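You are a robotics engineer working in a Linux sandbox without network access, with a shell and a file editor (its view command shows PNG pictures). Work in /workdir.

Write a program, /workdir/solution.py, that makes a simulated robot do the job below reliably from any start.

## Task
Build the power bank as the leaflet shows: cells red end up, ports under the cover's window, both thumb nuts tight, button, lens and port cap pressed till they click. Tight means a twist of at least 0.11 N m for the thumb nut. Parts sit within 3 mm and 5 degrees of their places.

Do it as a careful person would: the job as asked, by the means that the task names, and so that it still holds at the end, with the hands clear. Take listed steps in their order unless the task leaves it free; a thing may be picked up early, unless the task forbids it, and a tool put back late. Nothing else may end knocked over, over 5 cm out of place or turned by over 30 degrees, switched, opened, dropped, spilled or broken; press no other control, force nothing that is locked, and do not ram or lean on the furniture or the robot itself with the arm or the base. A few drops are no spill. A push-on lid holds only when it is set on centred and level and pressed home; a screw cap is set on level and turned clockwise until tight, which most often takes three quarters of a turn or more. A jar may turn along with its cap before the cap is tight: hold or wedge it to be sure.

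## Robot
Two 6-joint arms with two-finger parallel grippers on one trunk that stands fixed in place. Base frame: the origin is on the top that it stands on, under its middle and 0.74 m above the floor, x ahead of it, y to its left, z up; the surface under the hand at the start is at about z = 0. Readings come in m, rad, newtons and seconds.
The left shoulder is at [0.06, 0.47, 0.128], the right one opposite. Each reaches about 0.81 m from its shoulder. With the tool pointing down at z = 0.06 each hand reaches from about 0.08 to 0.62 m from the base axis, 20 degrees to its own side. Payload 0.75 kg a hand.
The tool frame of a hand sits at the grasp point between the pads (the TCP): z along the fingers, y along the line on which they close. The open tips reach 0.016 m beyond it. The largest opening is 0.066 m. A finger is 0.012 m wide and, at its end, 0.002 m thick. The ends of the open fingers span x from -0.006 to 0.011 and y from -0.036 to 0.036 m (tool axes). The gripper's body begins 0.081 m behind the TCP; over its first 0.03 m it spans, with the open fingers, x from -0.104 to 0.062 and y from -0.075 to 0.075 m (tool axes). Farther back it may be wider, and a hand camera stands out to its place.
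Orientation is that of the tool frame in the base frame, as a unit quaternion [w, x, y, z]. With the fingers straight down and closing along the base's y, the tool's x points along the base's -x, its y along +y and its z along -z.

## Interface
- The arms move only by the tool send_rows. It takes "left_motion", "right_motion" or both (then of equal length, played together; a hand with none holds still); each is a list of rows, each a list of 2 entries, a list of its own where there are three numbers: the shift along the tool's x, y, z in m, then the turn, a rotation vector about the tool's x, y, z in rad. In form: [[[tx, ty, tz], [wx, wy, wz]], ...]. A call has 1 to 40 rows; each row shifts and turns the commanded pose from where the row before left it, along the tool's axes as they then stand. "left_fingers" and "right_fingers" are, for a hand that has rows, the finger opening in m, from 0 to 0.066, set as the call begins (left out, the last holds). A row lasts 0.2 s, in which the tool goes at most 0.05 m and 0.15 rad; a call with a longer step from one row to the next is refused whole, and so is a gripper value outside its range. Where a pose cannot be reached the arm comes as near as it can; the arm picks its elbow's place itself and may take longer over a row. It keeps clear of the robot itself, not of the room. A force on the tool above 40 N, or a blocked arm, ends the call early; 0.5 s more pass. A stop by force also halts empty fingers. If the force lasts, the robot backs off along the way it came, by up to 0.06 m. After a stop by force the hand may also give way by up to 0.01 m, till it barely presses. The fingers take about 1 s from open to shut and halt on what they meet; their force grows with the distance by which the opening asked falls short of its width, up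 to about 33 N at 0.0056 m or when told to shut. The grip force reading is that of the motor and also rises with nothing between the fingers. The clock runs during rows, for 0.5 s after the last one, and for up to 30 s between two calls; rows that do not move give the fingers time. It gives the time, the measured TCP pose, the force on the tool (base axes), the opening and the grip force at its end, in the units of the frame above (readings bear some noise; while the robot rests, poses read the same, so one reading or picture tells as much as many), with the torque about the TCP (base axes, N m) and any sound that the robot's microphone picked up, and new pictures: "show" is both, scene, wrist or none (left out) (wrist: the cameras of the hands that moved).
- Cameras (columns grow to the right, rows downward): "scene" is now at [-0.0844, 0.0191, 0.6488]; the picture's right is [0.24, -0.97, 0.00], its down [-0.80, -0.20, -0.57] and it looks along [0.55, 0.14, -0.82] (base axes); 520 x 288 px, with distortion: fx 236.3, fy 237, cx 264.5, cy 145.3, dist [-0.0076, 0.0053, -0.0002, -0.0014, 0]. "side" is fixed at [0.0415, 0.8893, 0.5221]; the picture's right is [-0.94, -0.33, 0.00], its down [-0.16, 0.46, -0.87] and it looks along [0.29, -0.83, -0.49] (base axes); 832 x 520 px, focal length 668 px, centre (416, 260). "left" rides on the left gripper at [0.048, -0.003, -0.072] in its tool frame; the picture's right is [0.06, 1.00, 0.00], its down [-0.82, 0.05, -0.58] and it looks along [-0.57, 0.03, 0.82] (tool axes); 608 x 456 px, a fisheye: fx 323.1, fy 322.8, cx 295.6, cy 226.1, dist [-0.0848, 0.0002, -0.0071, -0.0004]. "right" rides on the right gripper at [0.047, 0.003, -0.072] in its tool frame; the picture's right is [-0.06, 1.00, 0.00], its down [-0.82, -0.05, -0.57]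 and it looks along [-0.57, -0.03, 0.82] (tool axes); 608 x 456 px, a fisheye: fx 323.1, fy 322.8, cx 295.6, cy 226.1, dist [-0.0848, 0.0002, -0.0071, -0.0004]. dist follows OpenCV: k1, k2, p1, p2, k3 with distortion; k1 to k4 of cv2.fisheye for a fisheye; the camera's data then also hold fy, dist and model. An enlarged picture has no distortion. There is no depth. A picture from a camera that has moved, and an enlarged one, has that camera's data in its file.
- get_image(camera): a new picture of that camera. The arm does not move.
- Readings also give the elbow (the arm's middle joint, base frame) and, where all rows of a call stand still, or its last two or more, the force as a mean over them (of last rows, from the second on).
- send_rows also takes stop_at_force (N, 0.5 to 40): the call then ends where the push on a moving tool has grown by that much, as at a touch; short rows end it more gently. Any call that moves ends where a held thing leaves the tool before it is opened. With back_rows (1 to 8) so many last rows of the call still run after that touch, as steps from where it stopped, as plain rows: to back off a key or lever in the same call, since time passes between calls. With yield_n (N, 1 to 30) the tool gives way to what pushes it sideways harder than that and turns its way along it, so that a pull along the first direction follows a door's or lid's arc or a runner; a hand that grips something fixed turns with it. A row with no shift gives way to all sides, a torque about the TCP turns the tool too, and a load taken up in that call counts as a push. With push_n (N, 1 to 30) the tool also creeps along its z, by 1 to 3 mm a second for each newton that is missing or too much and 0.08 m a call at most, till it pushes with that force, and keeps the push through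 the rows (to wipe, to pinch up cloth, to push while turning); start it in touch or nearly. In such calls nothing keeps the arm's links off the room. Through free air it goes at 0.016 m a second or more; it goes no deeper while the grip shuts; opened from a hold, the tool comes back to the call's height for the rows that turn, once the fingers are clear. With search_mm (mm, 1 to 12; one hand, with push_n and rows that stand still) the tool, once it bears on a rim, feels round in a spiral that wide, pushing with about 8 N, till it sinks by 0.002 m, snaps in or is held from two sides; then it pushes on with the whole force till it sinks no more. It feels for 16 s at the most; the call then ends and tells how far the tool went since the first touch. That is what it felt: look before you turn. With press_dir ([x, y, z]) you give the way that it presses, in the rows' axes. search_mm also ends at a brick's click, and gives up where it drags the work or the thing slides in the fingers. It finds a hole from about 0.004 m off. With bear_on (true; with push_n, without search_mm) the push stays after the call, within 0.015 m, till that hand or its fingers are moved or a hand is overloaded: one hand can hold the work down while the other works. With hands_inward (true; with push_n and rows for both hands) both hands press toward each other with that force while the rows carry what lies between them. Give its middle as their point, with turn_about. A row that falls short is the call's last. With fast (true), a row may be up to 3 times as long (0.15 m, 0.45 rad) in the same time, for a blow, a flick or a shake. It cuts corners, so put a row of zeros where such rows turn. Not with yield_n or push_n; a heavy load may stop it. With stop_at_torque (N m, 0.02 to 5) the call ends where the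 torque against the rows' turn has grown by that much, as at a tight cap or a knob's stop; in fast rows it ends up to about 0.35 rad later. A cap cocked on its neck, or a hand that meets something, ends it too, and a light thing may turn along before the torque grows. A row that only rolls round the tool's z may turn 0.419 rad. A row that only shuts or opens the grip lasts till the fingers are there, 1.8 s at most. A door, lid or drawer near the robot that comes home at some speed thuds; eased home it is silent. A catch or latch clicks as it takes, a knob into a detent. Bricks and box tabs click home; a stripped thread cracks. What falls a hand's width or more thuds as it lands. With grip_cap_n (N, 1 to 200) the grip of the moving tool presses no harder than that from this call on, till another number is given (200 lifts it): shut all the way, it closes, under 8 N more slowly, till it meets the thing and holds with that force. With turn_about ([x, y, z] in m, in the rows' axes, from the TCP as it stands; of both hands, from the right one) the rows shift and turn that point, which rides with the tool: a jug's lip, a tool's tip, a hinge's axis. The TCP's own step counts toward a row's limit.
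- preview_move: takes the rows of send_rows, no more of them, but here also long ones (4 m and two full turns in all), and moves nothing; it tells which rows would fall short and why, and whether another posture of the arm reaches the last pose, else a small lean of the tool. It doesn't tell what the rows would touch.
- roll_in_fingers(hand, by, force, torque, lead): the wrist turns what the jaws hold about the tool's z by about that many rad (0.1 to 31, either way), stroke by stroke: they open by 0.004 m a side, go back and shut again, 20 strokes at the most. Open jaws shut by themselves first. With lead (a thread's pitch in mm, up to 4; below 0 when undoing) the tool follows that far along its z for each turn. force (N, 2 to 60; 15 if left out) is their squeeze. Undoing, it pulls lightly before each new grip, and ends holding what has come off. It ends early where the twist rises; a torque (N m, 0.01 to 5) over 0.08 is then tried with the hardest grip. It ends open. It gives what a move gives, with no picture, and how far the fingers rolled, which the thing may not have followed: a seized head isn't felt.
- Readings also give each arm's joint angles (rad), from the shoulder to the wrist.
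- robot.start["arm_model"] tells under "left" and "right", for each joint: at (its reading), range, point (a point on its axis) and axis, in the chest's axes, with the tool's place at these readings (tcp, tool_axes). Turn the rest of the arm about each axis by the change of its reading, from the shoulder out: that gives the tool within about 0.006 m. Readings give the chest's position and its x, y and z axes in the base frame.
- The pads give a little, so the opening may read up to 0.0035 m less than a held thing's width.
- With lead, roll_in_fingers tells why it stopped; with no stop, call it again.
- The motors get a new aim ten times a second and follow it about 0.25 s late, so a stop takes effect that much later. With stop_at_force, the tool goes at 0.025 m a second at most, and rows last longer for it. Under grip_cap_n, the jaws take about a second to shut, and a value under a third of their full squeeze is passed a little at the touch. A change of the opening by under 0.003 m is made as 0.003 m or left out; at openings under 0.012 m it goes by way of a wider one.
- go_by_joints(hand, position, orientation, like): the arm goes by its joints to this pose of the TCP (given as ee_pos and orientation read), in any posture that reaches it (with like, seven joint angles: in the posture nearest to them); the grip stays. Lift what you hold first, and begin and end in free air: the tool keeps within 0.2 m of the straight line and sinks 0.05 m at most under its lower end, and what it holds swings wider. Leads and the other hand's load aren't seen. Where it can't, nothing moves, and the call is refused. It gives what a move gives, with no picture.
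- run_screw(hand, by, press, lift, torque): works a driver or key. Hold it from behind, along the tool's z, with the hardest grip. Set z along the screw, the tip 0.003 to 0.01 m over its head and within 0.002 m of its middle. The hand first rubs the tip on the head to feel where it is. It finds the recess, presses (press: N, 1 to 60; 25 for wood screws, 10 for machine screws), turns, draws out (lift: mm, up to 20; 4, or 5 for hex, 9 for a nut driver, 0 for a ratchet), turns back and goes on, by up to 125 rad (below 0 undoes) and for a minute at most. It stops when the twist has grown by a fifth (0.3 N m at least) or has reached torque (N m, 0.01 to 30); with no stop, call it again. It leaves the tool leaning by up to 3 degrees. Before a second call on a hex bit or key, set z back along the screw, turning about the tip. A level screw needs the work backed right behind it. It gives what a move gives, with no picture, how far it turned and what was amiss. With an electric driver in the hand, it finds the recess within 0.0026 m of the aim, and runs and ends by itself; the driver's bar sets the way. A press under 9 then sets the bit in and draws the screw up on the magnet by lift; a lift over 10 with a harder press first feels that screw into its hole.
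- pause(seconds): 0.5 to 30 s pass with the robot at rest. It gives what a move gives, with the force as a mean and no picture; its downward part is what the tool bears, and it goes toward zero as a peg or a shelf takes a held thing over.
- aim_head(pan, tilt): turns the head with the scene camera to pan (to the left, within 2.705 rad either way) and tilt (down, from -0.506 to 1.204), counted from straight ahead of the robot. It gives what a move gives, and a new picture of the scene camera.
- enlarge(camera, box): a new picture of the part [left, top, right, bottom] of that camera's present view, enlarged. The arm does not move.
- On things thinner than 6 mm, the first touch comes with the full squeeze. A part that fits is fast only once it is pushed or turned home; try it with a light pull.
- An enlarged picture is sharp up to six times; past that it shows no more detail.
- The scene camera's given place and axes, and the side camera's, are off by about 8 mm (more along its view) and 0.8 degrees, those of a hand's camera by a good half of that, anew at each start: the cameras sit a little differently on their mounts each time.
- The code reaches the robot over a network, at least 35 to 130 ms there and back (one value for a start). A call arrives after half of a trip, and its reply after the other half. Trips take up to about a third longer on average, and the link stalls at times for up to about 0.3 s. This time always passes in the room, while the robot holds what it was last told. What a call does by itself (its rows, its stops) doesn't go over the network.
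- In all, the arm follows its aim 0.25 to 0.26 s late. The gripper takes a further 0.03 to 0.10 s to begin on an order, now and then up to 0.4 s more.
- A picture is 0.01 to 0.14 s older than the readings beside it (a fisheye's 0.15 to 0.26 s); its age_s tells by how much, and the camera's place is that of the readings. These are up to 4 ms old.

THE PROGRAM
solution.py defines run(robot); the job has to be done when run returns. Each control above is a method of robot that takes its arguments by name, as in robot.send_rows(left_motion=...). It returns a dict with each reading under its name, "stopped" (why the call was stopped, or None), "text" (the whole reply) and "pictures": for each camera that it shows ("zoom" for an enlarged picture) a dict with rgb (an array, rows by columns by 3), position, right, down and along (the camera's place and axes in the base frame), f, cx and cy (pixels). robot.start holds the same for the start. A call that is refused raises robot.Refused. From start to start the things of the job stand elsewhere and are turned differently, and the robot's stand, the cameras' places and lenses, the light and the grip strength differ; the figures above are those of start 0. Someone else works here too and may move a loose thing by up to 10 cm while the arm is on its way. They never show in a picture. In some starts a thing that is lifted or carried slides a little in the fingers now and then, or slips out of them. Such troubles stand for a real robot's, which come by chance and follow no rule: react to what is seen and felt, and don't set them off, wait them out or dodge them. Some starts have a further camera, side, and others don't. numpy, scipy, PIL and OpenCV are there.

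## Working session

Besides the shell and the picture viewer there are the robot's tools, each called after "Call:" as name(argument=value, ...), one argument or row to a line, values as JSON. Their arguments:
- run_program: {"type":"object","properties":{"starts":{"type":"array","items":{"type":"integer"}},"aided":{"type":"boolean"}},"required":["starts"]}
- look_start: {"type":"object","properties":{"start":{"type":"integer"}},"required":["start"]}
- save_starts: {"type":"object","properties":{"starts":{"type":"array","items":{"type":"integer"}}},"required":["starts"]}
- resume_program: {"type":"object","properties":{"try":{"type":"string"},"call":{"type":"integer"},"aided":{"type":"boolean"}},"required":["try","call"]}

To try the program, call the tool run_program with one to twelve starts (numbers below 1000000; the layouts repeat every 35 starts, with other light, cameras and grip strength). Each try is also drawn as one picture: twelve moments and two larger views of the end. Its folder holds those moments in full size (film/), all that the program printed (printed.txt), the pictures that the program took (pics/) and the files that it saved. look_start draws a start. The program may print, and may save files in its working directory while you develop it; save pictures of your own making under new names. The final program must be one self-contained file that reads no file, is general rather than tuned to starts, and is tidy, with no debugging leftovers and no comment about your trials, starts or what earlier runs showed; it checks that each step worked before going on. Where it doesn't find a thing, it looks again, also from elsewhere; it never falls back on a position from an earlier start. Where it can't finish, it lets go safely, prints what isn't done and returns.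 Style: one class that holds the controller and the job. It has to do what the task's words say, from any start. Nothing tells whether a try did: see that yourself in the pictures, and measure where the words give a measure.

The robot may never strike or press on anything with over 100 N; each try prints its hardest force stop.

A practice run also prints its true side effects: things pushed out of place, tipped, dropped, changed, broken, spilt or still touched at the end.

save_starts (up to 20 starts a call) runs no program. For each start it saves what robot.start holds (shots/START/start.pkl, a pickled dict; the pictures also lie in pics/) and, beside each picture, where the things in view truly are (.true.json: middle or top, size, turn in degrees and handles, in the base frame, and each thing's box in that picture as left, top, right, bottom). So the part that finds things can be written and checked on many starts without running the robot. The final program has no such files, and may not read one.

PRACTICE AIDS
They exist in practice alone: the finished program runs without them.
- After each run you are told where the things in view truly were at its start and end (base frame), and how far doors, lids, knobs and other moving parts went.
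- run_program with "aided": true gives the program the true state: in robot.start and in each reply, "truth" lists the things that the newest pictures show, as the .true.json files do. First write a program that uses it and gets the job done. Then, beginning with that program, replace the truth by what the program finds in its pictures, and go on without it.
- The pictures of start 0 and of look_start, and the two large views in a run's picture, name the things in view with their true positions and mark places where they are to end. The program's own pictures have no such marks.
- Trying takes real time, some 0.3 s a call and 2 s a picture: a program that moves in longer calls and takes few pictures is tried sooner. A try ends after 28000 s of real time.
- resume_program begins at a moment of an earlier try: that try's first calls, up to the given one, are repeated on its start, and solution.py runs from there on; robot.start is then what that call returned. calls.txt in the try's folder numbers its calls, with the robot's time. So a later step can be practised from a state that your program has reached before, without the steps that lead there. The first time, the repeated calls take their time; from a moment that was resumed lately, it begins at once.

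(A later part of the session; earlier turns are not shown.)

Call:
run_program(
  starts=[158,159,160,161,162,163,164,165,166,167,168,169],
)

```text
start 158: the program ran to its end; ended at 798 s after 410 calls; force stops 0; side effects: bank cage is still touched; picture: runs/084_start158/film.png
truly, at the start (base frame, m): cell cage middle [0.345, 0.335, 0.028], turned 90.0 degrees; cell middle [0.224, 0.405, 0.041], turned -30.0 degrees; cell middle [0.248, 0.34, 0.041], turned -90.0 degrees; cell middle [0.248, 0.29, 0.041], turned -90.0 degrees; cell middle [0.248, 0.24, 0.041], turned -90.0 degrees; cell middle [0.3, 0.39, 0.041], turned -90.0 degrees; cell middle [0.3, 0.34, 0.041], turned -90.0 degrees; cell middle [0.3, 0.29, 0.041], turned -90.0 degrees; cell middle [0.334, 0.234, 0.041], turned -126.0 degrees; contact plate middle [0.251, -0.04, 0.022], turned -90.0 degrees; spacer middle [0.257, -0.129, 0.014], turned 48.0 degrees; spacer middle [0.33, -0.179, 0.014], turned -65.0 degrees; charger board middle [0.331, -0.04, 0.026], turned -90.0 degrees; orange case middle [0.413, 0.355, 0.054], turned -90.0 degrees; top cover middle [0.418, -0.04, 0.026], turned -90.0 degrees; thumb nut middle [0.197, -0.082, 0.009], turned 90.0 degrees
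truly, at the end (base frame, m): cell cage middle [0.407, 0.281, 0.051], turned -83.0 degrees; cell middle [0.224, 0.405, 0.041], turned -30.0 degrees; cell middle [0.248, 0.34, 0.041], turned -90.0 degrees; cell middle [0.248, 0.29, 0.041], turned -90.0 degrees; cell middle [0.248, 0.24, 0.041], turned -90.0 degrees; cell middle [0.3, 0.39, 0.041], turned -90.0 degrees; cell middle [0.431, 0.119, 0.041], turned -109.0 degrees; cell middle [0.3, 0.29, 0.041], turned -91.0 degrees; cell middle [0.324, 0.223, 0.041], turned 103.0 degrees; contact plate middle [0.251, -0.04, 0.022], turned -90.0 degrees; spacer middle [0.257, -0.129, 0.014], turned 48.0 degrees; spacer middle [0.33, -0.179, 0.014], turned -65.0 degrees; charger board middle [0.331, -0.04, 0.026], turned -90.0 degrees; orange case middle [0.13, -0.001, 0.046], turned -90.0 degrees; top cover middle [0.418, -0.04, 0.026], turned -90.0 degrees; thumb nut middle [0.197, -0.082, 0.009], turned 90.0 degrees
07 at 347 321 167 >(434 335 28 t0) f5
 360 at 415 312 169 >(405 330 28 t0) f5 OK OK OK OK OK OK OK OK OK OK OK OK OK OK OK OK OK OK OK OK OK OK OK OK OK OK OK OK OK OK OK OK OK OK OK OK OK OK OK OK OK OK OK OK OK OK OK OK OK OK OK OK OK OK OK OK OK OK OK OK OK OK OK OK OK OK OK OK OK OK OK OK OK OK OK OK OK OK OK OK OK OK OK OK OK OK OK OK OK OK OK OK OK OK OK OK OK OK OK OK OK OK OK OK OK OK OK OK OK OK OK OK OK OK OK OK OK OK OK OK OK OK OK OK OK OK OK OK OK OK OK OK OK OK OK OK OK OK OK OK OK OK OK OK OK OK OK OK OK OK OK OK OK OK OK OK OK OK OK OK OK OK OK OK OK OK OK OK OK OK OK OK OK OK OK OK OK OK OK OK OK OK OK OK OK OK OK OK OK OK OK OK OK OK OK OK OK OK OK OK OK OK OK OK OK OK OK OK OK OK OK OK OK OK OK OK OK OK OK OK OK OK OK OK OK OK OK OK OK OK OK OK OK OK OK OK OK OK OK OK OK OK OK OK OK OK OK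 OK OK OK OK OK OK OK OK OK OK OK OK OK OK OK OK OK OK OK OK OK OK OK OK OK OK OK OK OK OK OK OK OK OK OK OK OK OK OK OK OK OK OK OK OK OK OK OK OK OK OK OK OK OK OK OK OK OK OK OK OK OK OK OK OK OK OK OK OK OK OK OK OK OK OK OK OK OK OK OK OK OK OK OK OK OK OK OK OK OK OK OK OK OK OK OK OK OK OK OK OK OK OK OK OK OK OK OK OK OK OK OK OK OK OK OK OK OK OK OK OK OK OK OK OK OK OK OK OK OK OK OK OK OK OK OK OK OK OK OK OK OK OK OK OK OK OK OK OK OK OK OK OK OK OK OK OK OK OK OK OK OK OK OK OK OK OK OK OK OK OK OK OK OK OK OK OK OK OK OK OK OK OK OK OK OK OK OK OK OK OK OK OK OK OK OK OK OK OK OK OK OK OK OK OK OK OK OK OK OK OK OK OK OK OK OK OK OK OK OK OK OK OK OK OK OK OK OK OK OK OK OK OK OK OK OK OK OK OK OK OK OK OK OK OK OK OK
 z=0.025), self.safe_height(arm))["stopped"]
                                                                            ~~~~~~~~~~~~~~~~^^^^^
  File "/workdir/dev/main.py", line 1608, in safe_height
    lowest = carried(self.tool(arm) @ arm.held, arm.plan.part.kind.skin)[:, 2].min()
                     ~~~~~~~~~^^^^^
  File "/workdir/dev/main.py", line 972, in tool
    return frame(c[6:9], c[9:12]) @ arm.foot @ forward(arm.side, (arm.q if q is None else q) + c[:6])
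                                               ~~~~~~~^^^^^^^^^^^^^^^^^^^^^^^^^^^^^^^^^^^^^^^^^^^^^^^
  File "/workdir/dev/main.py", line 107, in forward
    pose = frame(SHOULDER * (1, side, 1), (0, 0, -side * q[0])) @ frame(turn=(0, q[1], 0))
           ~~~~~^^^^^^^^^^^^^^^^^^^^^^^^^^^^^^^^^^^^^^^^^^^^^^^
  File "/workdir/dev/main.py", line 27, in frame
    pose = np.eye(4)
RecursionError: maximum recursion depth exceeded

fitted 0 cpu 411.9 clock 798 calls 410

start 159: the program ran to its end; ended at 745 s after 388 calls; force stops 0; side effects: bank cage is still touched; picture: runs/084_start159/film.png
truly, at the start (base frame, m): cell cage middle [0.418, 0.22, 0.028], turned -90.0 degrees; cell middle [0.231, 0.47, 0.009], turned -180.0 degrees; cell middle [0.248, 0.34, 0.041], turned -90.0 degrees; cell middle [0.248, 0.29, 0.041], turned -90.0 degrees; cell middle [0.248, 0.24, 0.041], turned -90.0 degrees; cell middle [0.278, 0.385, 0.041], turned 5.0 degrees; cell middle [0.3, 0.34, 0.041], turned -90.0 degrees; cell middle [0.3, 0.29, 0.041], turned -90.0 degrees; cell middle [0.3, 0.24, 0.041], turned -90.0 degrees; contact plate middle [0.251, -0.04, 0.022], turned -90.0 degrees; spacer middle [0.237, -0.185, 0.014], turned 53.0 degrees; spacer middle [0.274, -0.17, 0.014], turned -28.0 degrees; charger board middle [0.331, -0.04, 0.026], turned -90.0 degrees; orange case middle [0.414, 0.339, 0.054], turned -7.0 degrees; top cover middle [0.418, -0.04, 0.026], turned -90.0 degrees; thumb nut middle [0.295, -0.133, 0.015], turned -49.0 degrees
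truly, at the end (base frame, m): cell cage middle [0.376, 0.247, 0.053], turned 45.0 degrees; cell middle [0.231, 0.47, 0.009], turned -180.0 degrees; cell middle [0.248, 0.34, 0.041], turned -90.0 degrees; cell middle [0.248, 0.29, 0.041], turned -90.0 degrees; cell middle [0.248, 0.24, 0.041], turned -90.0 degrees; cell middle [0.278, 0.385, 0.041], turned 5.0 degrees; cell middle [0.3, 0.34, 0.041], turned -90.0 degrees; cell middle [0.3, 0.29, 0.041], turned -90.0 degrees; cell middle [0.3, 0.24, 0.041], turned -90.0 degrees; contact plate middle [0.251, -0.04, 0.022], turned -90.0 degrees; spacer middle [0.237, -0.185, 0.014], turned 53.0 degrees; spacer middle [0.274, -0.17, 0.014], turned -28.0 degrees; charger board middle [0.331, -0.04, 0.026], turned -90.0 degrees; orange case middle [0.414, 0.339, 0.054], turned -7.0 degrees; top cover middle [0.418, -0.04, 0.026], turned -90.0 degrees; thumb nut middle [0.295, -0.133, 0.015], turned -49.0 degrees
84 at 307 257 168 >(386 299 28 t0) f4
 337 at 388 298 109 >(375 298 28 t0) f4 OK OK OK OK OK OK OK OK OK OK OK OK OK OK OK OK OK OK OK OK OK OK OK OK OK OK OK OK OK OK OK OK OK OK OK OK OK OK OK OK OK OK OK OK OK OK OK OK OK OK OK OK OK OK OK OK OK OK OK OK OK OK OK OK OK OK OK OK OK OK OK OK OK OK OK OK OK OK OK OK OK OK OK OK OK OK OK OK OK OK OK OK OK OK OK OK OK OK OK OK OK OK OK OK OK OK OK OK OK OK OK OK OK OK OK OK OK OK OK OK OK OK OK OK OK OK OK OK OK OK OK OK OK OK OK OK OK OK OK OK OK OK OK OK OK OK OK OK OK OK OK OK OK OK OK OK OK OK OK OK OK OK OK OK OK OK OK OK OK OK OK OK OK OK OK OK OK OK OK OK OK OK OK OK OK OK OK OK OK OK OK OK OK OK OK OK OK OK OK OK OK OK OK OK OK OK OK OK OK OK OK OK OK OK OK OK OK OK OK OK OK OK OK OK OK OK OK OK OK OK OK OK OK OK OK OK OK OK OK OK OK OK OK OK OK OK OK OK OK OK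 OK OK OK OK OK OK OK OK OK OK OK OK OK OK OK OK OK OK OK OK OK OK OK OK OK OK OK OK OK OK OK OK OK OK OK OK OK OK OK OK OK OK OK OK OK OK OK OK OK OK OK OK OK OK OK OK OK OK OK OK OK OK OK OK OK OK OK OK OK OK OK OK OK OK OK OK OK OK OK OK OK OK OK OK OK OK OK OK OK OK OK OK OK OK OK OK OK OK OK OK OK OK OK OK OK OK OK OK OK OK OK OK OK OK OK OK OK OK OK OK OK OK OK OK OK OK OK OK OK OK OK OK OK OK OK OK OK OK OK OK OK OK OK OK OK OK OK OK OK OK OK OK OK OK OK OK OK OK OK OK OK OK OK OK OK OK OK OK OK OK OK OK OK OK OK OK OK OK OK OK OK OK OK OK OK OK OK OK OK OK OK OK OK OK OK OK OK OK OK OK OK OK OK OK OK OK OK OK OK OK OK OK OK OK OK OK OK OK OK OK OK OK OK OK OK OK OK OK OK OK OK OK OK OK OK OK OK OK OK OK OK OK OK OK
 z=0.025), self.safe_height(arm))["stopped"]
                                                                            ~~~~~~~~~~~~~~~~^^^^^
  File "/workdir/dev/main.py", line 1608, in safe_height
    lowest = carried(self.tool(arm) @ arm.held, arm.plan.part.kind.skin)[:, 2].min()
                     ~~~~~~~~~^^^^^
  File "/workdir/dev/main.py", line 972, in tool
    return frame(c[6:9], c[9:12]) @ arm.foot @ forward(arm.side, (arm.q if q is None else q) + c[:6])
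                                               ~~~~~~~^^^^^^^^^^^^^^^^^^^^^^^^^^^^^^^^^^^^^^^^^^^^^^^
  File "/workdir/dev/main.py", line 107, in forward
    pose = frame(SHOULDER * (1, side, 1), (0, 0, -side * q[0])) @ frame(turn=(0, q[1], 0))
           ~~~~~^^^^^^^^^^^^^^^^^^^^^^^^^^^^^^^^^^^^^^^^^^^^^^^
  File "/workdir/dev/main.py", line 27, in frame
    pose = np.eye(4)
RecursionError: maximum recursion depth exceeded

fitted 0 cpu 353.9 clock 745 calls 388

start 160: the program ran to its end; ended at 654 s after 358 calls; force stops 0; side effects: bank pcb is still touched; picture: runs/084_start160/film.png
truly, at the start (base frame, m): cell cage middle [0.418, 0.27, 0.028], turned -90.0 degrees; cell middle [0.262, 0.518, 0.009], turned -2.0 degrees; cell middle [0.248, 0.39, 0.041], turned -90.0 degrees; cell middle [0.248, 0.34, 0.041], turned -90.0 degrees; cell middle [0.248, 0.29, 0.041], turned -90.0 degrees; cell middle [0.3, 0.44, 0.041], turned -90.0 degrees; cell middle [0.3, 0.39, 0.041], turned -90.0 degrees; cell middle [0.3, 0.34, 0.041], turned -90.0 degrees; cell middle [0.3, 0.29, 0.041], turned -90.0 degrees; contact plate middle [0.251, 0.01, 0.022], turned -90.0 degrees; spacer middle [0.261, -0.086, 0.014], turned 120.0 degrees; spacer middle [0.212, -0.075, 0.014], turned -171.0 degrees; charger board middle [0.331, 0.01, 0.026], turned -90.0 degrees; orange case middle [0.413, 0.405, 0.054], turned -90.0 degrees; top cover middle [0.418, 0.01, 0.026], turned -90.0 degrees; thumb nut middle [0.301, -0.112, 0.015], turned 9.0 degrees
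truly, at the end (base frame, m): cell cage middle [0.418, 0.27, 0.028], turned -90.0 degrees; cell middle [0.262, 0.518, 0.009], turned -2.0 degrees; cell middle [0.248, 0.39, 0.041], turned -90.0 degrees; cell middle [0.248, 0.34, 0.041], turned -90.0 degrees; cell middle [0.248, 0.29, 0.041], turned -90.0 degrees; cell middle [0.3, 0.44, 0.041], turned -90.0 degrees; cell middle [0.3, 0.39, 0.041], turned -90.0 degrees; cell middle [0.3, 0.34, 0.041], turned -90.0 degrees; cell middle [0.3, 0.29, 0.041], turned -90.0 degrees; contact plate middle [0.251, 0.01, 0.022], turned -90.0 degrees; spacer middle [0.261, -0.086, 0.014], turned 120.0 degrees; spacer middle [0.212, -0.075, 0.014], turned -171.0 degrees; charger board middle [0.339, 0.033, 0.052], turned -90.0 degrees; orange case middle [0.413, 0.405, 0.054], turned -90.0 degrees; top cover middle [0.418, 0.01, 0.026], turned -90.0 degrees; thumb nut middle [0.301, -0.112, 0.015], turned 9.0 degrees
6
 255 at 337 21 161 >(338 22 20 t0) f5
 307 at 336 34 160 >(336 33 21 t0) f4 OK OK OK OK OK OK OK OK OK OK OK OK OK OK OK OK OK OK OK OK OK OK OK OK OK OK OK OK OK OK OK OK OK OK OK OK OK OK OK OK OK OK OK OK OK OK OK OK OK OK OK OK OK OK OK OK OK OK OK OK OK OK OK OK OK OK OK OK OK OK OK OK OK OK OK OK OK OK OK OK OK OK OK OK OK OK OK OK OK OK OK OK OK OK OK OK OK OK OK OK OK OK OK OK OK OK OK OK OK OK OK OK OK OK OK OK OK OK OK OK OK OK OK OK OK OK OK OK OK OK OK OK OK OK OK OK OK OK OK OK OK OK OK OK OK OK OK OK OK OK OK OK OK OK OK OK OK OK OK OK OK OK OK OK OK OK OK OK OK OK OK OK OK OK OK OK OK OK OK OK OK OK OK OK OK OK OK OK OK OK OK OK OK OK OK OK OK OK OK OK OK OK OK OK OK OK OK OK OK OK OK OK OK OK OK OK OK OK OK OK OK OK OK OK OK OK OK OK OK OK OK OK OK OK OK OK OK OK OK OK OK OK OK OK OK OK OK OK OK OK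 OK OK OK OK OK OK OK OK OK OK OK OK OK OK OK OK OK OK OK OK OK OK OK OK OK OK OK OK OK OK OK OK OK OK OK OK OK OK OK OK OK OK OK OK OK OK OK OK OK OK OK OK OK OK OK OK OK OK OK OK OK OK OK OK OK OK OK OK OK OK OK OK OK OK OK OK OK OK OK OK OK OK OK OK OK OK OK OK OK OK OK OK OK OK OK OK OK OK OK OK OK OK OK OK OK OK OK OK OK OK OK OK OK OK OK OK OK OK OK OK OK OK OK OK OK OK OK OK OK OK OK OK OK OK OK OK OK OK OK OK OK OK OK OK OK OK OK OK OK OK OK OK OK OK OK OK OK OK OK OK OK OK OK OK OK OK OK OK OK OK OK OK OK OK OK OK OK OK OK OK OK OK OK OK OK OK OK OK OK OK OK OK OK OK OK OK OK OK OK OK OK OK OK OK OK OK OK OK OK OK OK OK OK OK OK OK OK OK OK OK OK OK OK OK OK OK OK OK OK OK OK OK OK OK OK OK OK OK OK OK OK OK OK OK
 z=0.025), self.safe_height(arm))["stopped"]
                                                                            ~~~~~~~~~~~~~~~~^^^^^
  File "/workdir/dev/main.py", line 1608, in safe_height
    lowest = carried(self.tool(arm) @ arm.held, arm.plan.part.kind.skin)[:, 2].min()
                     ~~~~~~~~~^^^^^
  File "/workdir/dev/main.py", line 972, in tool
    return frame(c[6:9], c[9:12]) @ arm.foot @ forward(arm.side, (arm.q if q is None else q) + c[:6])
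                                               ~~~~~~~^^^^^^^^^^^^^^^^^^^^^^^^^^^^^^^^^^^^^^^^^^^^^^^
  File "/workdir/dev/main.py", line 107, in forward
    pose = frame(SHOULDER * (1, side, 1), (0, 0, -side * q[0])) @ frame(turn=(0, q[1], 0))
           ~~~~~^^^^^^^^^^^^^^^^^^^^^^^^^^^^^^^^^^^^^^^^^^^^^^^
  File "/workdir/dev/main.py", line 27, in frame
    pose = np.eye(4)
RecursionError: maximum recursion depth exceeded

fitted 0 cpu 200.7 clock 654 calls 358

start 161: the program ran to its end; ended at 1087 s after 464 calls; force stops 0; side effects: none; picture: runs/084_start161/film.png
truly, at the start (base frame, m): cell cage middle [0.408, 0.277, 0.028], turned 112.0 degrees; cell middle [0.213, 0.477, 0.041], turned 72.0 degrees; cell middle [0.248, 0.39, 0.041], turned -90.0 degrees; cell middle [0.248, 0.34, 0.041], turned -90.0 degrees; cell middle [0.248, 0.29, 0.041], turned -90.0 degrees; cell middle [0.27, 0.459, 0.041], turned 44.0 degrees; cell middle [0.3, 0.39, 0.041], turned -90.0 degrees; cell middle [0.3, 0.34, 0.041], turned -90.0 degrees; cell middle [0.3, 0.29, 0.041], turned -90.0 degrees; contact plate middle [0.251, 0.01, 0.022], turned -90.0 degrees; spacer middle [0.264, -0.148, 0.006], turned 61.0 degrees; spacer middle [0.235, -0.148, 0.006], turned 92.0 degrees; charger board middle [0.331, 0.01, 0.026], turned -90.0 degrees; orange case middle [0.413, 0.405, 0.054], turned -90.0 degrees; top cover middle [0.418, 0.01, 0.026], turned -90.0 degrees; thumb nut middle [0.258, -0.108, 0.015], turned 117.0 degrees
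truly, at the end (base frame, m): cell cage middle [0.408, 0.277, 0.028], turned 112.0 degrees; cell middle [0.213, 0.477, 0.041], turned 72.0 degrees; cell middle [0.248, 0.39, 0.041], turned -90.0 degrees; cell middle [0.248, 0.34, 0.041], turned -90.0 degrees; cell middle [0.248, 0.29, 0.041], turned -90.0 degrees; cell middle [0.27, 0.459, 0.041], turned 44.0 degrees; cell middle [0.3, 0.39, 0.041], turned -90.0 degrees; cell middle [0.3, 0.34, 0.041], turned -90.0 degrees; cell middle [0.3, 0.29, 0.041], turned -90.0 degrees; contact plate middle [0.251, 0.01, 0.022], turned -90.0 degrees; spacer middle [0.264, -0.148, 0.006], turned 61.0 degrees; spacer middle [0.235, -0.148, 0.006], turned 92.0 degrees; charger board middle [0.33, -0.005, 0.026], turned -94.0 degrees; orange case middle [0.413, 0.405, 0.054], turned -90.0 degrees; top cover middle [0.37, 0.135, 0.018], turned -86.0 degrees; thumb nut middle [0.258, -0.108, 0.015], turned 117.0 degrees
cover >(418 10 23 t0) f5
 173 at 357 98 160 >(358 101 21 t13) f3
 226 at 332 141 156 > [328 not seen] > [464 not seen]
fitted 0 cpu 605.2 clock 1086 calls 464

start 162: the program ran to its end; ended at 562 s after 333 calls; force stops 0; side effects: bank cage is still touched; picture: runs/084_start162/film.png
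truly, at the start (base frame, m): cell cage middle [0.449, 0.294, 0.028], turned -173.0 degrees; cell middle [0.248, 0.44, 0.041], turned -90.0 degrees; cell middle [0.248, 0.39, 0.041], turned -90.0 degrees; cell middle [0.248, 0.34, 0.041], turned -90.0 degrees; cell middle [0.248, 0.29, 0.041], turned -90.0 degrees; cell middle [0.3, 0.44, 0.041], turned -90.0 degrees; cell middle [0.3, 0.39, 0.041], turned -90.0 degrees; cell middle [0.3, 0.34, 0.041], turned -90.0 degrees; cell middle [0.292, 0.266, 0.041], turned -139.0 degrees; contact plate middle [0.251, 0.01, 0.022], turned -90.0 degrees; spacer middle [0.221, -0.137, 0.014], turned -70.0 degrees; spacer middle [0.3, -0.15, 0.006], turned 78.0 degrees; charger board middle [0.331, 0.01, 0.026], turned -90.0 degrees; orange case middle [0.413, 0.405, 0.054], turned -90.0 degrees; top cover middle [0.418, 0.01, 0.026], turned -90.0 degrees; thumb nut middle [0.331, -0.149, 0.009], turned 180.0 degrees
truly, at the end (base frame, m): cell cage middle [0.358, 0.28, 0.053], turned 171.0 degrees; cell middle [0.248, 0.44, 0.041], turned -90.0 degrees; cell middle [0.248, 0.39, 0.041], turned -90.0 degrees; cell middle [0.248, 0.34, 0.041], turned -90.0 degrees; cell middle [0.248, 0.29, 0.041], turned -90.0 degrees; cell middle [0.3, 0.44, 0.041], turned -90.0 degrees; cell middle [0.3, 0.39, 0.041], turned -90.0 degrees; cell middle [0.3, 0.34, 0.041], turned -90.0 degrees; cell middle [0.292, 0.266, 0.041], turned -139.0 degrees; contact plate middle [0.251, 0.01, 0.022], turned -90.0 degrees; spacer middle [0.221, -0.137, 0.014], turned -70.0 degrees; spacer middle [0.3, -0.15, 0.006], turned 78.0 degrees; charger board middle [0.331, 0.01, 0.026], turned -90.0 degrees; orange case middle [0.413, 0.405, 0.054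], turned -90.0 degrees; top cover middle [0.418, 0.01, 0.026], turned -90.0 degrees; thumb nut middle [0.331, -0.149, 0.009], turned 180.0 degrees
28 at 421 272 114 >(408 282 28 t0) f4
 282 at 383 259 162 >(356 280 28 t0) f5 OK OK OK OK OK OK OK OK OK OK OK OK OK OK OK OK OK OK OK OK OK OK OK OK OK OK OK OK OK OK OK OK OK OK OK OK OK OK OK OK OK OK OK OK OK OK OK OK OK OK OK OK OK OK OK OK OK OK OK OK OK OK OK OK OK OK OK OK OK OK OK OK OK OK OK OK OK OK OK OK OK OK OK OK OK OK OK OK OK OK OK OK OK OK OK OK OK OK OK OK OK OK OK OK OK OK OK OK OK OK OK OK OK OK OK OK OK OK OK OK OK OK OK OK OK OK OK OK OK OK OK OK OK OK OK OK OK OK OK OK OK OK OK OK OK OK OK OK OK OK OK OK OK OK OK OK OK OK OK OK OK OK OK OK OK OK OK OK OK OK OK OK OK OK OK OK OK OK OK OK OK OK OK OK OK OK OK OK OK OK OK OK OK OK OK OK OK OK OK OK OK OK OK OK OK OK OK OK OK OK OK OK OK OK OK OK OK OK OK OK OK OK OK OK OK OK OK OK OK OK OK OK OK OK OK OK OK OK OK OK OK OK OK OK OK OK OK OK OK OK OK OK OK OK OK OK OK OK OK OK OK OK OK OK OK OK OK OK OK OK OK OK OK OK OK OK OK OK OK OK OK OK OK OK OK OK OK OK OK OK OK OK OK OK OK OK OK OK OK OK OK OK OK OK OK OK OK OK OK OK OK OK OK OK OK OK OK OK OK OK OK OK OK OK OK OK OK OK OK OK OK OK OK OK OK OK OK OK OK OK OK OK OK OK OK OK OK OK OK OK OK OK OK OK OK OK OK OK OK OK OK OK OK OK OK OK OK OK OK OK OK OK OK OK OK OK OK OK OK OK OK OK OK OK OK OK OK OK OK OK OK OK OK OK OK OK OK OK OK OK OK OK OK OK OK OK OK OK OK OK OK OK OK OK OK OK OK OK OK OK OK OK OK OK OK OK OK OK OK OK OK OK OK OK OK OK OK OK OK OK OK OK OK OK OK OK OK OK OK OK OK OK OK OK OK OK OK OK OK OK OK OK OK OK OK OK OK OK OK OK OK OK OK OK OK OK OK OK OK OK OK OK OK OK OK OK OK OK OK OK OK OK OK OK
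 z=0.025), self.safe_height(arm))["stopped"]
                                                                            ~~~~~~~~~~~~~~~~^^^^^
  File "/workdir/dev/main.py", line 1608, in safe_height
    lowest = carried(self.tool(arm) @ arm.held, arm.plan.part.kind.skin)[:, 2].min()
                     ~~~~~~~~~^^^^^
  File "/workdir/dev/main.py", line 972, in tool
    return frame(c[6:9], c[9:12]) @ arm.foot @ forward(arm.side, (arm.q if q is None else q) + c[:6])
                                               ~~~~~~~^^^^^^^^^^^^^^^^^^^^^^^^^^^^^^^^^^^^^^^^^^^^^^^
  File "/workdir/dev/main.py", line 107, in forward
    pose = frame(SHOULDER * (1, side, 1), (0, 0, -side * q[0])) @ frame(turn=(0, q[1], 0))
           ~~~~~^^^^^^^^^^^^^^^^^^^^^^^^^^^^^^^^^^^^^^^^^^^^^^^
  File "/workdir/dev/main.py", line 27, in frame
    pose = np.eye(4)
RecursionError: maximum recursion depth exceeded

fitted 0 cpu 189.6 clock 562 calls 333

start 163: the program ran to its end; ended at 655 s after 360 calls; force stops 0; side effects: bank top is still touched; picture: runs/084_start163/film.png
truly, at the start (base frame, m): cell cage middle [0.418, 0.27, 0.028], turned -90.0 degrees; cell middle [0.267, 0.472, 0.041], turned 168.0 degrees; cell middle [0.248, 0.39, 0.041], turned -90.0 degrees; cell middle [0.248, 0.34, 0.041], turned -90.0 degrees; cell middle [0.248, 0.29, 0.041], turned -90.0 degrees; cell middle [0.3, 0.44, 0.041], turned -90.0 degrees; cell middle [0.3, 0.39, 0.041], turned -90.0 degrees; cell middle [0.3, 0.34, 0.041], turned -90.0 degrees; cell middle [0.3, 0.29, 0.041], turned -90.0 degrees; contact plate middle [0.251, 0.01, 0.022], turned -90.0 degrees; spacer middle [0.249, -0.116, 0.014], turned 4.0 degrees; spacer middle [0.299, -0.153, 0.006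], turned 111.0 degrees; charger board middle [0.331, 0.01, 0.026], turned -90.0 degrees; orange case middle [0.427, 0.388, 0.054], turned -17.0 degrees; top cover middle [0.418, 0.01, 0.026], turned -90.0 degrees; thumb nut middle [0.328, -0.117, 0.015], turned 9.0 degrees
truly, at the end (base frame, m): cell cage middle [0.418, 0.27, 0.028], turned -90.0 degrees; cell middle [0.267, 0.472, 0.041], turned 168.0 degrees; cell middle [0.248, 0.39, 0.041], turned -90.0 degrees; cell middle [0.248, 0.34, 0.041], turned -90.0 degrees; cell middle [0.248, 0.29, 0.041], turned -90.0 degrees; cell middle [0.3, 0.44, 0.041], turned -90.0 degrees; cell middle [0.3, 0.39, 0.041], turned -90.0 degrees; cell middle [0.3, 0.34, 0.041], turned -90.0 degrees; cell middle [0.3, 0.29, 0.041], turned -90.0 degrees; contact plate middle [0.251, 0.01, 0.022], turned -90.0 degrees; spacer middle [0.249, -0.116, 0.014], turned 4.0 degrees; spacer middle [0.299, -0.153, 0.006], turned 111.0 degrees; charger board middle [0.33, 0.01, 0.026], turned -88.0 degrees; orange case middle [0.427, 0.388, 0.054], turned -17.0 degrees; top cover middle [0.184, 0.001, 0.034], turned -89.0 degrees; thumb nut middle [0.328, -0.117, 0.015], turned 9.0 degrees
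226 at 393 52 159 >(383 52 18 t16) s-1 f-1
 309 at 186 4 156 >(187 0 7 t7) f0 OK OK OK OK OK OK OK OK OK OK OK OK OK OK OK OK OK OK OK OK OK OK OK OK OK OK OK OK OK OK OK OK OK OK OK OK OK OK OK OK OK OK OK OK OK OK OK OK OK OK OK OK OK OK OK OK OK OK OK OK OK OK OK OK OK OK OK OK OK OK OK OK OK OK OK OK OK OK OK OK OK OK OK OK OK OK OK OK OK OK OK OK OK OK OK OK OK OK OK OK OK OK OK OK OK OK OK OK OK OK OK OK OK OK OK OK OK OK OK OK OK OK OK OK OK OK OK OK OK OK OK OK OK OK OK OK OK OK OK OK OK OK OK OK OK OK OK OK OK OK OK OK OK OK OK OK OK OK OK OK OK OK OK OK OK OK OK OK OK OK OK OK OK OK OK OK OK OK OK OK OK OK OK OK OK OK OK OK OK OK OK OK OK OK OK OK OK OK OK OK OK OK OK OK OK OK OK OK OK OK OK OK OK OK OK OK OK OK OK OK OK OK OK OK OK OK OK OK OK OK OK OK OK OK OK OK OK OK OK OK OK OK OK OK OK OK OK OK OK OK OK OK OK OK OK OK OK OK OK OK OK OK OK OK OK OK OK OK OK OK OK OK OK OK OK OK OK OK OK OK OK OK OK OK OK OK OK OK OK OK OK OK OK OK OK OK OK OK OK OK OK OK OK OK OK OK OK OK OK OK OK OK OK OK OK OK OK OK OK OK OK OK OK OK OK OK OK OK OK OK OK OK OK OK OK OK OK OK OK OK OK OK OK OK OK OK OK OK OK OK OK OK OK OK OK OK OK OK OK OK OK OK OK OK OK OK OK OK OK OK OK OK OK OK OK OK OK OK OK OK OK OK OK OK OK OK OK OK OK OK OK OK OK OK OK OK OK OK OK OK OK OK OK OK OK OK OK OK OK OK OK OK OK OK OK OK OK OK OK OK OK OK OK OK OK OK OK OK OK OK OK OK OK OK OK OK OK OK OK OK OK OK OK OK OK OK OK OK OK OK OK OK OK OK OK OK OK OK OK OK OK OK OK OK OK OK OK OK OK OK OK OK OK OK OK OK OK OK OK OK OK OK OK OK OK OK OK OK OK OK OK OK OK OK
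 z=0.025), self.safe_height(arm))["stopped"]
                                                                            ~~~~~~~~~~~~~~~~^^^^^
  File "/workdir/dev/main.py", line 1608, in safe_height
    lowest = carried(self.tool(arm) @ arm.held, arm.plan.part.kind.skin)[:, 2].min()
                     ~~~~~~~~~^^^^^
  File "/workdir/dev/main.py", line 972, in tool
    return frame(c[6:9], c[9:12]) @ arm.foot @ forward(arm.side, (arm.q if q is None else q) + c[:6])
                                               ~~~~~~~^^^^^^^^^^^^^^^^^^^^^^^^^^^^^^^^^^^^^^^^^^^^^^^
  File "/workdir/dev/main.py", line 107, in forward
    pose = frame(SHOULDER * (1, side, 1), (0, 0, -side * q[0])) @ frame(turn=(0, q[1], 0))
           ~~~~~^^^^^^^^^^^^^^^^^^^^^^^^^^^^^^^^^^^^^^^^^^^^^^^
  File "/workdir/dev/main.py", line 27, in frame
    pose = np.eye(4)
RecursionError: maximum recursion depth exceeded

fitted 0 cpu 271.0 clock 655 calls 360

start 164: the program ran to its end; ended at 760 s after 455 calls; force stops 0; side effects: bank case is still touched; picture: runs/084_start164/film.png
truly, at the start (base frame, m): cell cage middle [0.438, 0.358, 0.028], turned 69.0 degrees; cell middle [0.218, 0.534, 0.041], turned 138.0 degrees; cell middle [0.248, 0.49, 0.041], turned -90.0 degrees; cell middle [0.248, 0.44, 0.041], turned -90.0 degrees; cell middle [0.248, 0.39, 0.041], turned -90.0 degrees; cell middle [0.3, 0.54, 0.041], turned -90.0 degrees; cell middle [0.3, 0.49, 0.041], turned -90.0 degrees; cell middle [0.3, 0.44, 0.041], turned -90.0 degrees; cell middle [0.33, 0.395, 0.041], turned 142.0 degrees; contact plate middle [0.251, 0.11, 0.022], turned -90.0 degrees; spacer middle [0.325, 0.032, 0.014], turned 36.0 degrees; spacer middle [0.32, -0.023, 0.014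], turned -133.0 degrees; charger board middle [0.331, 0.11, 0.026], turned -90.0 degrees; orange case middle [0.413, 0.505, 0.054], turned -90.0 degrees; top cover middle [0.418, 0.11, 0.026], turned -90.0 degrees; thumb nut middle [0.272, -0.049, 0.008], turned 15.0 degrees
truly, at the end (base frame, m): cell cage middle [0.438, 0.358, 0.028], turned 69.0 degrees; cell middle [0.218, 0.534, 0.041], turned 138.0 degrees; cell middle [0.248, 0.49, 0.041], turned -90.0 degrees; cell middle [0.248, 0.44, 0.041], turned -90.0 degrees; cell middle [0.248, 0.39, 0.041], turned -90.0 degrees; cell middle [0.3, 0.54, 0.041], turned -90.0 degrees; cell middle [0.3, 0.49, 0.041], turned -90.0 degrees; cell middle [0.3, 0.44, 0.041], turned -90.0 degrees; cell middle [0.33, 0.395, 0.041], turned 143.0 degrees; contact plate middle [0.251, 0.11, 0.022], turned -90.0 degrees; spacer middle [0.325, 0.032, 0.014], turned 36.0 degrees; spacer middle [0.32, -0.023, 0.014], turned -133.0 degrees; charger board middle [0.331, 0.11, 0.026], turned -90.0 degrees; orange case middle [0.336, 0.302, 0.087], turned 144.0 degrees; top cover middle [0.418, 0.11, 0.026], turned -90.0 degrees; thumb nut middle [0.272, -0.049, 0.008], turned 15.0 degrees
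> [264 not seen] >(319 236 61 t9) f4
 361 at 321 206 195 >(336 200 64 t12) f5 OK OK OK OK OK OK OK OK OK OK OK OK OK OK OK OK OK OK OK OK OK OK OK OK OK OK OK OK OK OK OK OK OK OK OK OK OK OK OK OK OK OK OK OK OK OK OK OK OK OK OK OK OK OK OK OK OK OK OK OK OK OK OK OK OK OK OK OK OK OK OK OK OK OK OK OK OK OK OK OK OK OK OK OK OK OK OK OK OK OK OK OK OK OK OK OK OK OK OK OK OK OK OK OK OK OK OK OK OK OK OK OK OK OK OK OK OK OK OK OK OK OK OK OK OK OK OK OK OK OK OK OK OK OK OK OK OK OK OK OK OK OK OK OK OK OK OK OK OK OK OK OK OK OK OK OK OK OK OK OK OK OK OK OK OK OK OK OK OK OK OK OK OK OK OK OK OK OK OK OK OK OK OK OK OK OK OK OK OK OK OK OK OK OK OK OK OK OK OK OK OK OK OK OK OK OK OK OK OK OK OK OK OK OK OK OK OK OK OK OK OK OK OK OK OK OK OK OK OK OK OK OK OK OK OK OK OK OK OK OK OK OK OK OK OK OK OK OK OK OK OK OK OK OK OK OK OK OK OK OK OK OK OK OK OK OK OK OK OK OK OK OK OK OK OK OK OK OK OK OK OK OK OK OK OK OK OK OK OK OK OK OK OK OK OK OK OK OK OK OK OK OK OK OK OK OK OK OK OK OK OK OK OK OK OK OK OK OK OK OK OK OK OK OK OK OK OK OK OK OK OK OK OK OK OK OK OK OK OK OK OK OK OK OK OK OK OK OK OK OK OK OK OK OK OK OK OK OK OK OK OK OK OK OK OK OK OK OK OK OK OK OK OK OK OK OK OK OK OK OK OK OK OK OK OK OK OK OK OK OK OK OK OK OK OK OK OK OK OK OK OK OK OK OK OK OK OK OK OK OK OK OK OK OK OK OK OK OK OK OK OK OK OK OK OK OK OK OK OK OK OK OK OK OK OK OK OK OK OK OK OK OK OK OK OK OK OK OK OK OK OK OK OK OK OK OK OK OK OK OK OK OK OK OK OK OK OK OK OK OK OK OK OK OK OK OK OK OK OK OK OK OK OK OK OK OK OK OK OK OK OK OK OK OK
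 z=0.025), self.safe_height(arm))["stopped"]
                                                                            ~~~~~~~~~~~~~~~~^^^^^
  File "/workdir/dev/main.py", line 1608, in safe_height
    lowest = carried(self.tool(arm) @ arm.held, arm.plan.part.kind.skin)[:, 2].min()
                     ~~~~~~~~~^^^^^
  File "/workdir/dev/main.py", line 972, in tool
    return frame(c[6:9], c[9:12]) @ arm.foot @ forward(arm.side, (arm.q if q is None else q) + c[:6])
                                               ~~~~~~~^^^^^^^^^^^^^^^^^^^^^^^^^^^^^^^^^^^^^^^^^^^^^^^
  File "/workdir/dev/main.py", line 107, in forward
    pose = frame(SHOULDER * (1, side, 1), (0, 0, -side * q[0])) @ frame(turn=(0, q[1], 0))
           ~~~~~^^^^^^^^^^^^^^^^^^^^^^^^^^^^^^^^^^^^^^^^^^^^^^^
  File "/workdir/dev/main.py", line 27, in frame
    pose = np.eye(4)
RecursionError: maximum recursion depth exceeded

fitted 0 cpu 263.9 clock 760 calls 455

start 165: the program ran to its end; ended at 564 s after 341 calls; force stops 0; side effects: bank case is still touched; picture: runs/084_start165/film.png
truly, at the start (base frame, m): cell cage middle [0.457, 0.296, 0.028], turned 69.0 degrees; cell middle [0.238, 0.467, 0.041], turned -166.0 degrees; cell middle [0.248, 0.39, 0.041], turned -90.0 degrees; cell middle [0.248, 0.34, 0.041], turned -90.0 degrees; cell middle [0.248, 0.29, 0.041], turned -90.0 degrees; cell middle [0.3, 0.44, 0.041], turned -90.0 degrees; cell middle [0.3, 0.39, 0.041], turned -90.0 degrees; cell middle [0.3, 0.34, 0.041], turned -90.0 degrees; cell middle [0.331, 0.28, 0.041], turned 69.0 degrees; contact plate middle [0.251, 0.01, 0.022], turned -90.0 degrees; spacer middle [0.28, -0.118, 0.014], turned 4.0 degrees; spacer middle [0.227, -0.109, 0.014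], turned 138.0 degrees; charger board middle [0.331, 0.01, 0.026], turned -90.0 degrees; orange case middle [0.388, 0.39, 0.054], turned 179.0 degrees; top cover middle [0.418, 0.01, 0.026], turned -90.0 degrees; thumb nut middle [0.227, -0.072, 0.015], turned -154.0 degrees
truly, at the end (base frame, m): cell cage middle [0.484, 0.263, 0.03], turned 2.0 degrees; cell middle [0.238, 0.467, 0.041], turned -166.0 degrees; cell middle [0.248, 0.39, 0.041], turned -90.0 degrees; cell middle [0.248, 0.34, 0.041], turned -90.0 degrees; cell middle [0.248, 0.29, 0.041], turned -90.0 degrees; cell middle [0.3, 0.44, 0.041], turned -90.0 degrees; cell middle [0.3, 0.39, 0.041], turned -90.0 degrees; cell middle [0.3, 0.34, 0.041], turned -90.0 degrees; cell middle [0.331, 0.28, 0.041], turned 69.0 degrees; contact plate middle [0.251, 0.01, 0.022], turned -90.0 degrees; spacer middle [0.28, -0.118, 0.014], turned 4.0 degrees; spacer middle [0.227, -0.109, 0.014], turned 138.0 degrees; charger board middle [0.331, 0.01, 0.026], turned -90.0 degrees; orange case middle [0.396, 0.347, 0.078], turned -168.0 degrees; top cover middle [0.418, 0.01, 0.026], turned -90.0 degrees; thumb nut middle [0.227, -0.072, 0.015], turned -154.0 degrees
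30 at 386 378 141 >(384 365 54 t0) f6
 283 at 390 361 153 >(396 346 54 t0) f6 OK OK OK OK OK OK OK OK OK OK OK OK OK OK OK OK OK OK OK OK OK OK OK OK OK OK OK OK OK OK OK OK OK OK OK OK OK OK OK OK OK OK OK OK OK OK OK OK OK OK OK OK OK OK OK OK OK OK OK OK OK OK OK OK OK OK OK OK OK OK OK OK OK OK OK OK OK OK OK OK OK OK OK OK OK OK OK OK OK OK OK OK OK OK OK OK OK OK OK OK OK OK OK OK OK OK OK OK OK OK OK OK OK OK OK OK OK OK OK OK OK OK OK OK OK OK OK OK OK OK OK OK OK OK OK OK OK OK OK OK OK OK OK OK OK OK OK OK OK OK OK OK OK OK OK OK OK OK OK OK OK OK OK OK OK OK OK OK OK OK OK OK OK OK OK OK OK OK OK OK OK OK OK OK OK OK OK OK OK OK OK OK OK OK OK OK OK OK OK OK OK OK OK OK OK OK OK OK OK OK OK OK OK OK OK OK OK OK OK OK OK OK OK OK OK OK OK OK OK OK OK OK OK OK OK OK OK OK OK OK OK OK OK OK OK OK OK OK OK OK OK OK OK OK OK OK OK OK OK OK OK OK OK OK OK OK OK OK OK OK OK OK OK OK OK OK OK OK OK OK OK OK OK OK OK OK OK OK OK OK OK OK OK OK OK OK OK OK OK OK OK OK OK OK OK OK OK OK OK OK OK OK OK OK OK OK OK OK OK OK OK OK OK OK OK OK OK OK OK OK OK OK OK OK OK OK OK OK OK OK OK OK OK OK OK OK OK OK OK OK OK OK OK OK OK OK OK OK OK OK OK OK OK OK OK OK OK OK OK OK OK OK OK OK OK OK OK OK OK OK OK OK OK OK OK OK OK OK OK OK OK OK OK OK OK OK OK OK OK OK OK OK OK OK OK OK OK OK OK OK OK OK OK OK OK OK OK OK OK OK OK OK OK OK OK OK OK OK OK OK OK OK OK OK OK OK OK OK OK OK OK OK OK OK OK OK OK OK OK OK OK OK OK OK OK OK OK OK OK OK OK OK OK OK OK OK OK OK OK OK OK OK OK OK OK OK OK OK OK OK OK OK OK OK OK OK OK OK OK OK OK OK OK OK
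 z=0.025), self.safe_height(arm))["stopped"]
                                                                            ~~~~~~~~~~~~~~~~^^^^^
  File "/workdir/dev/main.py", line 1608, in safe_height
    lowest = carried(self.tool(arm) @ arm.held, arm.plan.part.kind.skin)[:, 2].min()
                     ~~~~~~~~~^^^^^
  File "/workdir/dev/main.py", line 972, in tool
    return frame(c[6:9], c[9:12]) @ arm.foot @ forward(arm.side, (arm.q if q is None else q) + c[:6])
                                               ~~~~~~~^^^^^^^^^^^^^^^^^^^^^^^^^^^^^^^^^^^^^^^^^^^^^^^
  File "/workdir/dev/main.py", line 107, in forward
    pose = frame(SHOULDER * (1, side, 1), (0, 0, -side * q[0])) @ frame(turn=(0, q[1], 0))
           ~~~~~^^^^^^^^^^^^^^^^^^^^^^^^^^^^^^^^^^^^^^^^^^^^^^^
  File "/workdir/dev/main.py", line 27, in frame
    pose = np.eye(4)
RecursionError: maximum recursion depth exceeded

fitted 0 cpu 235.7 clock 564 calls 341

start 166: the program ran to its end; ended at 792 s after 446 calls; force stops 0; side effects: none; picture: runs/084_start166/film.png
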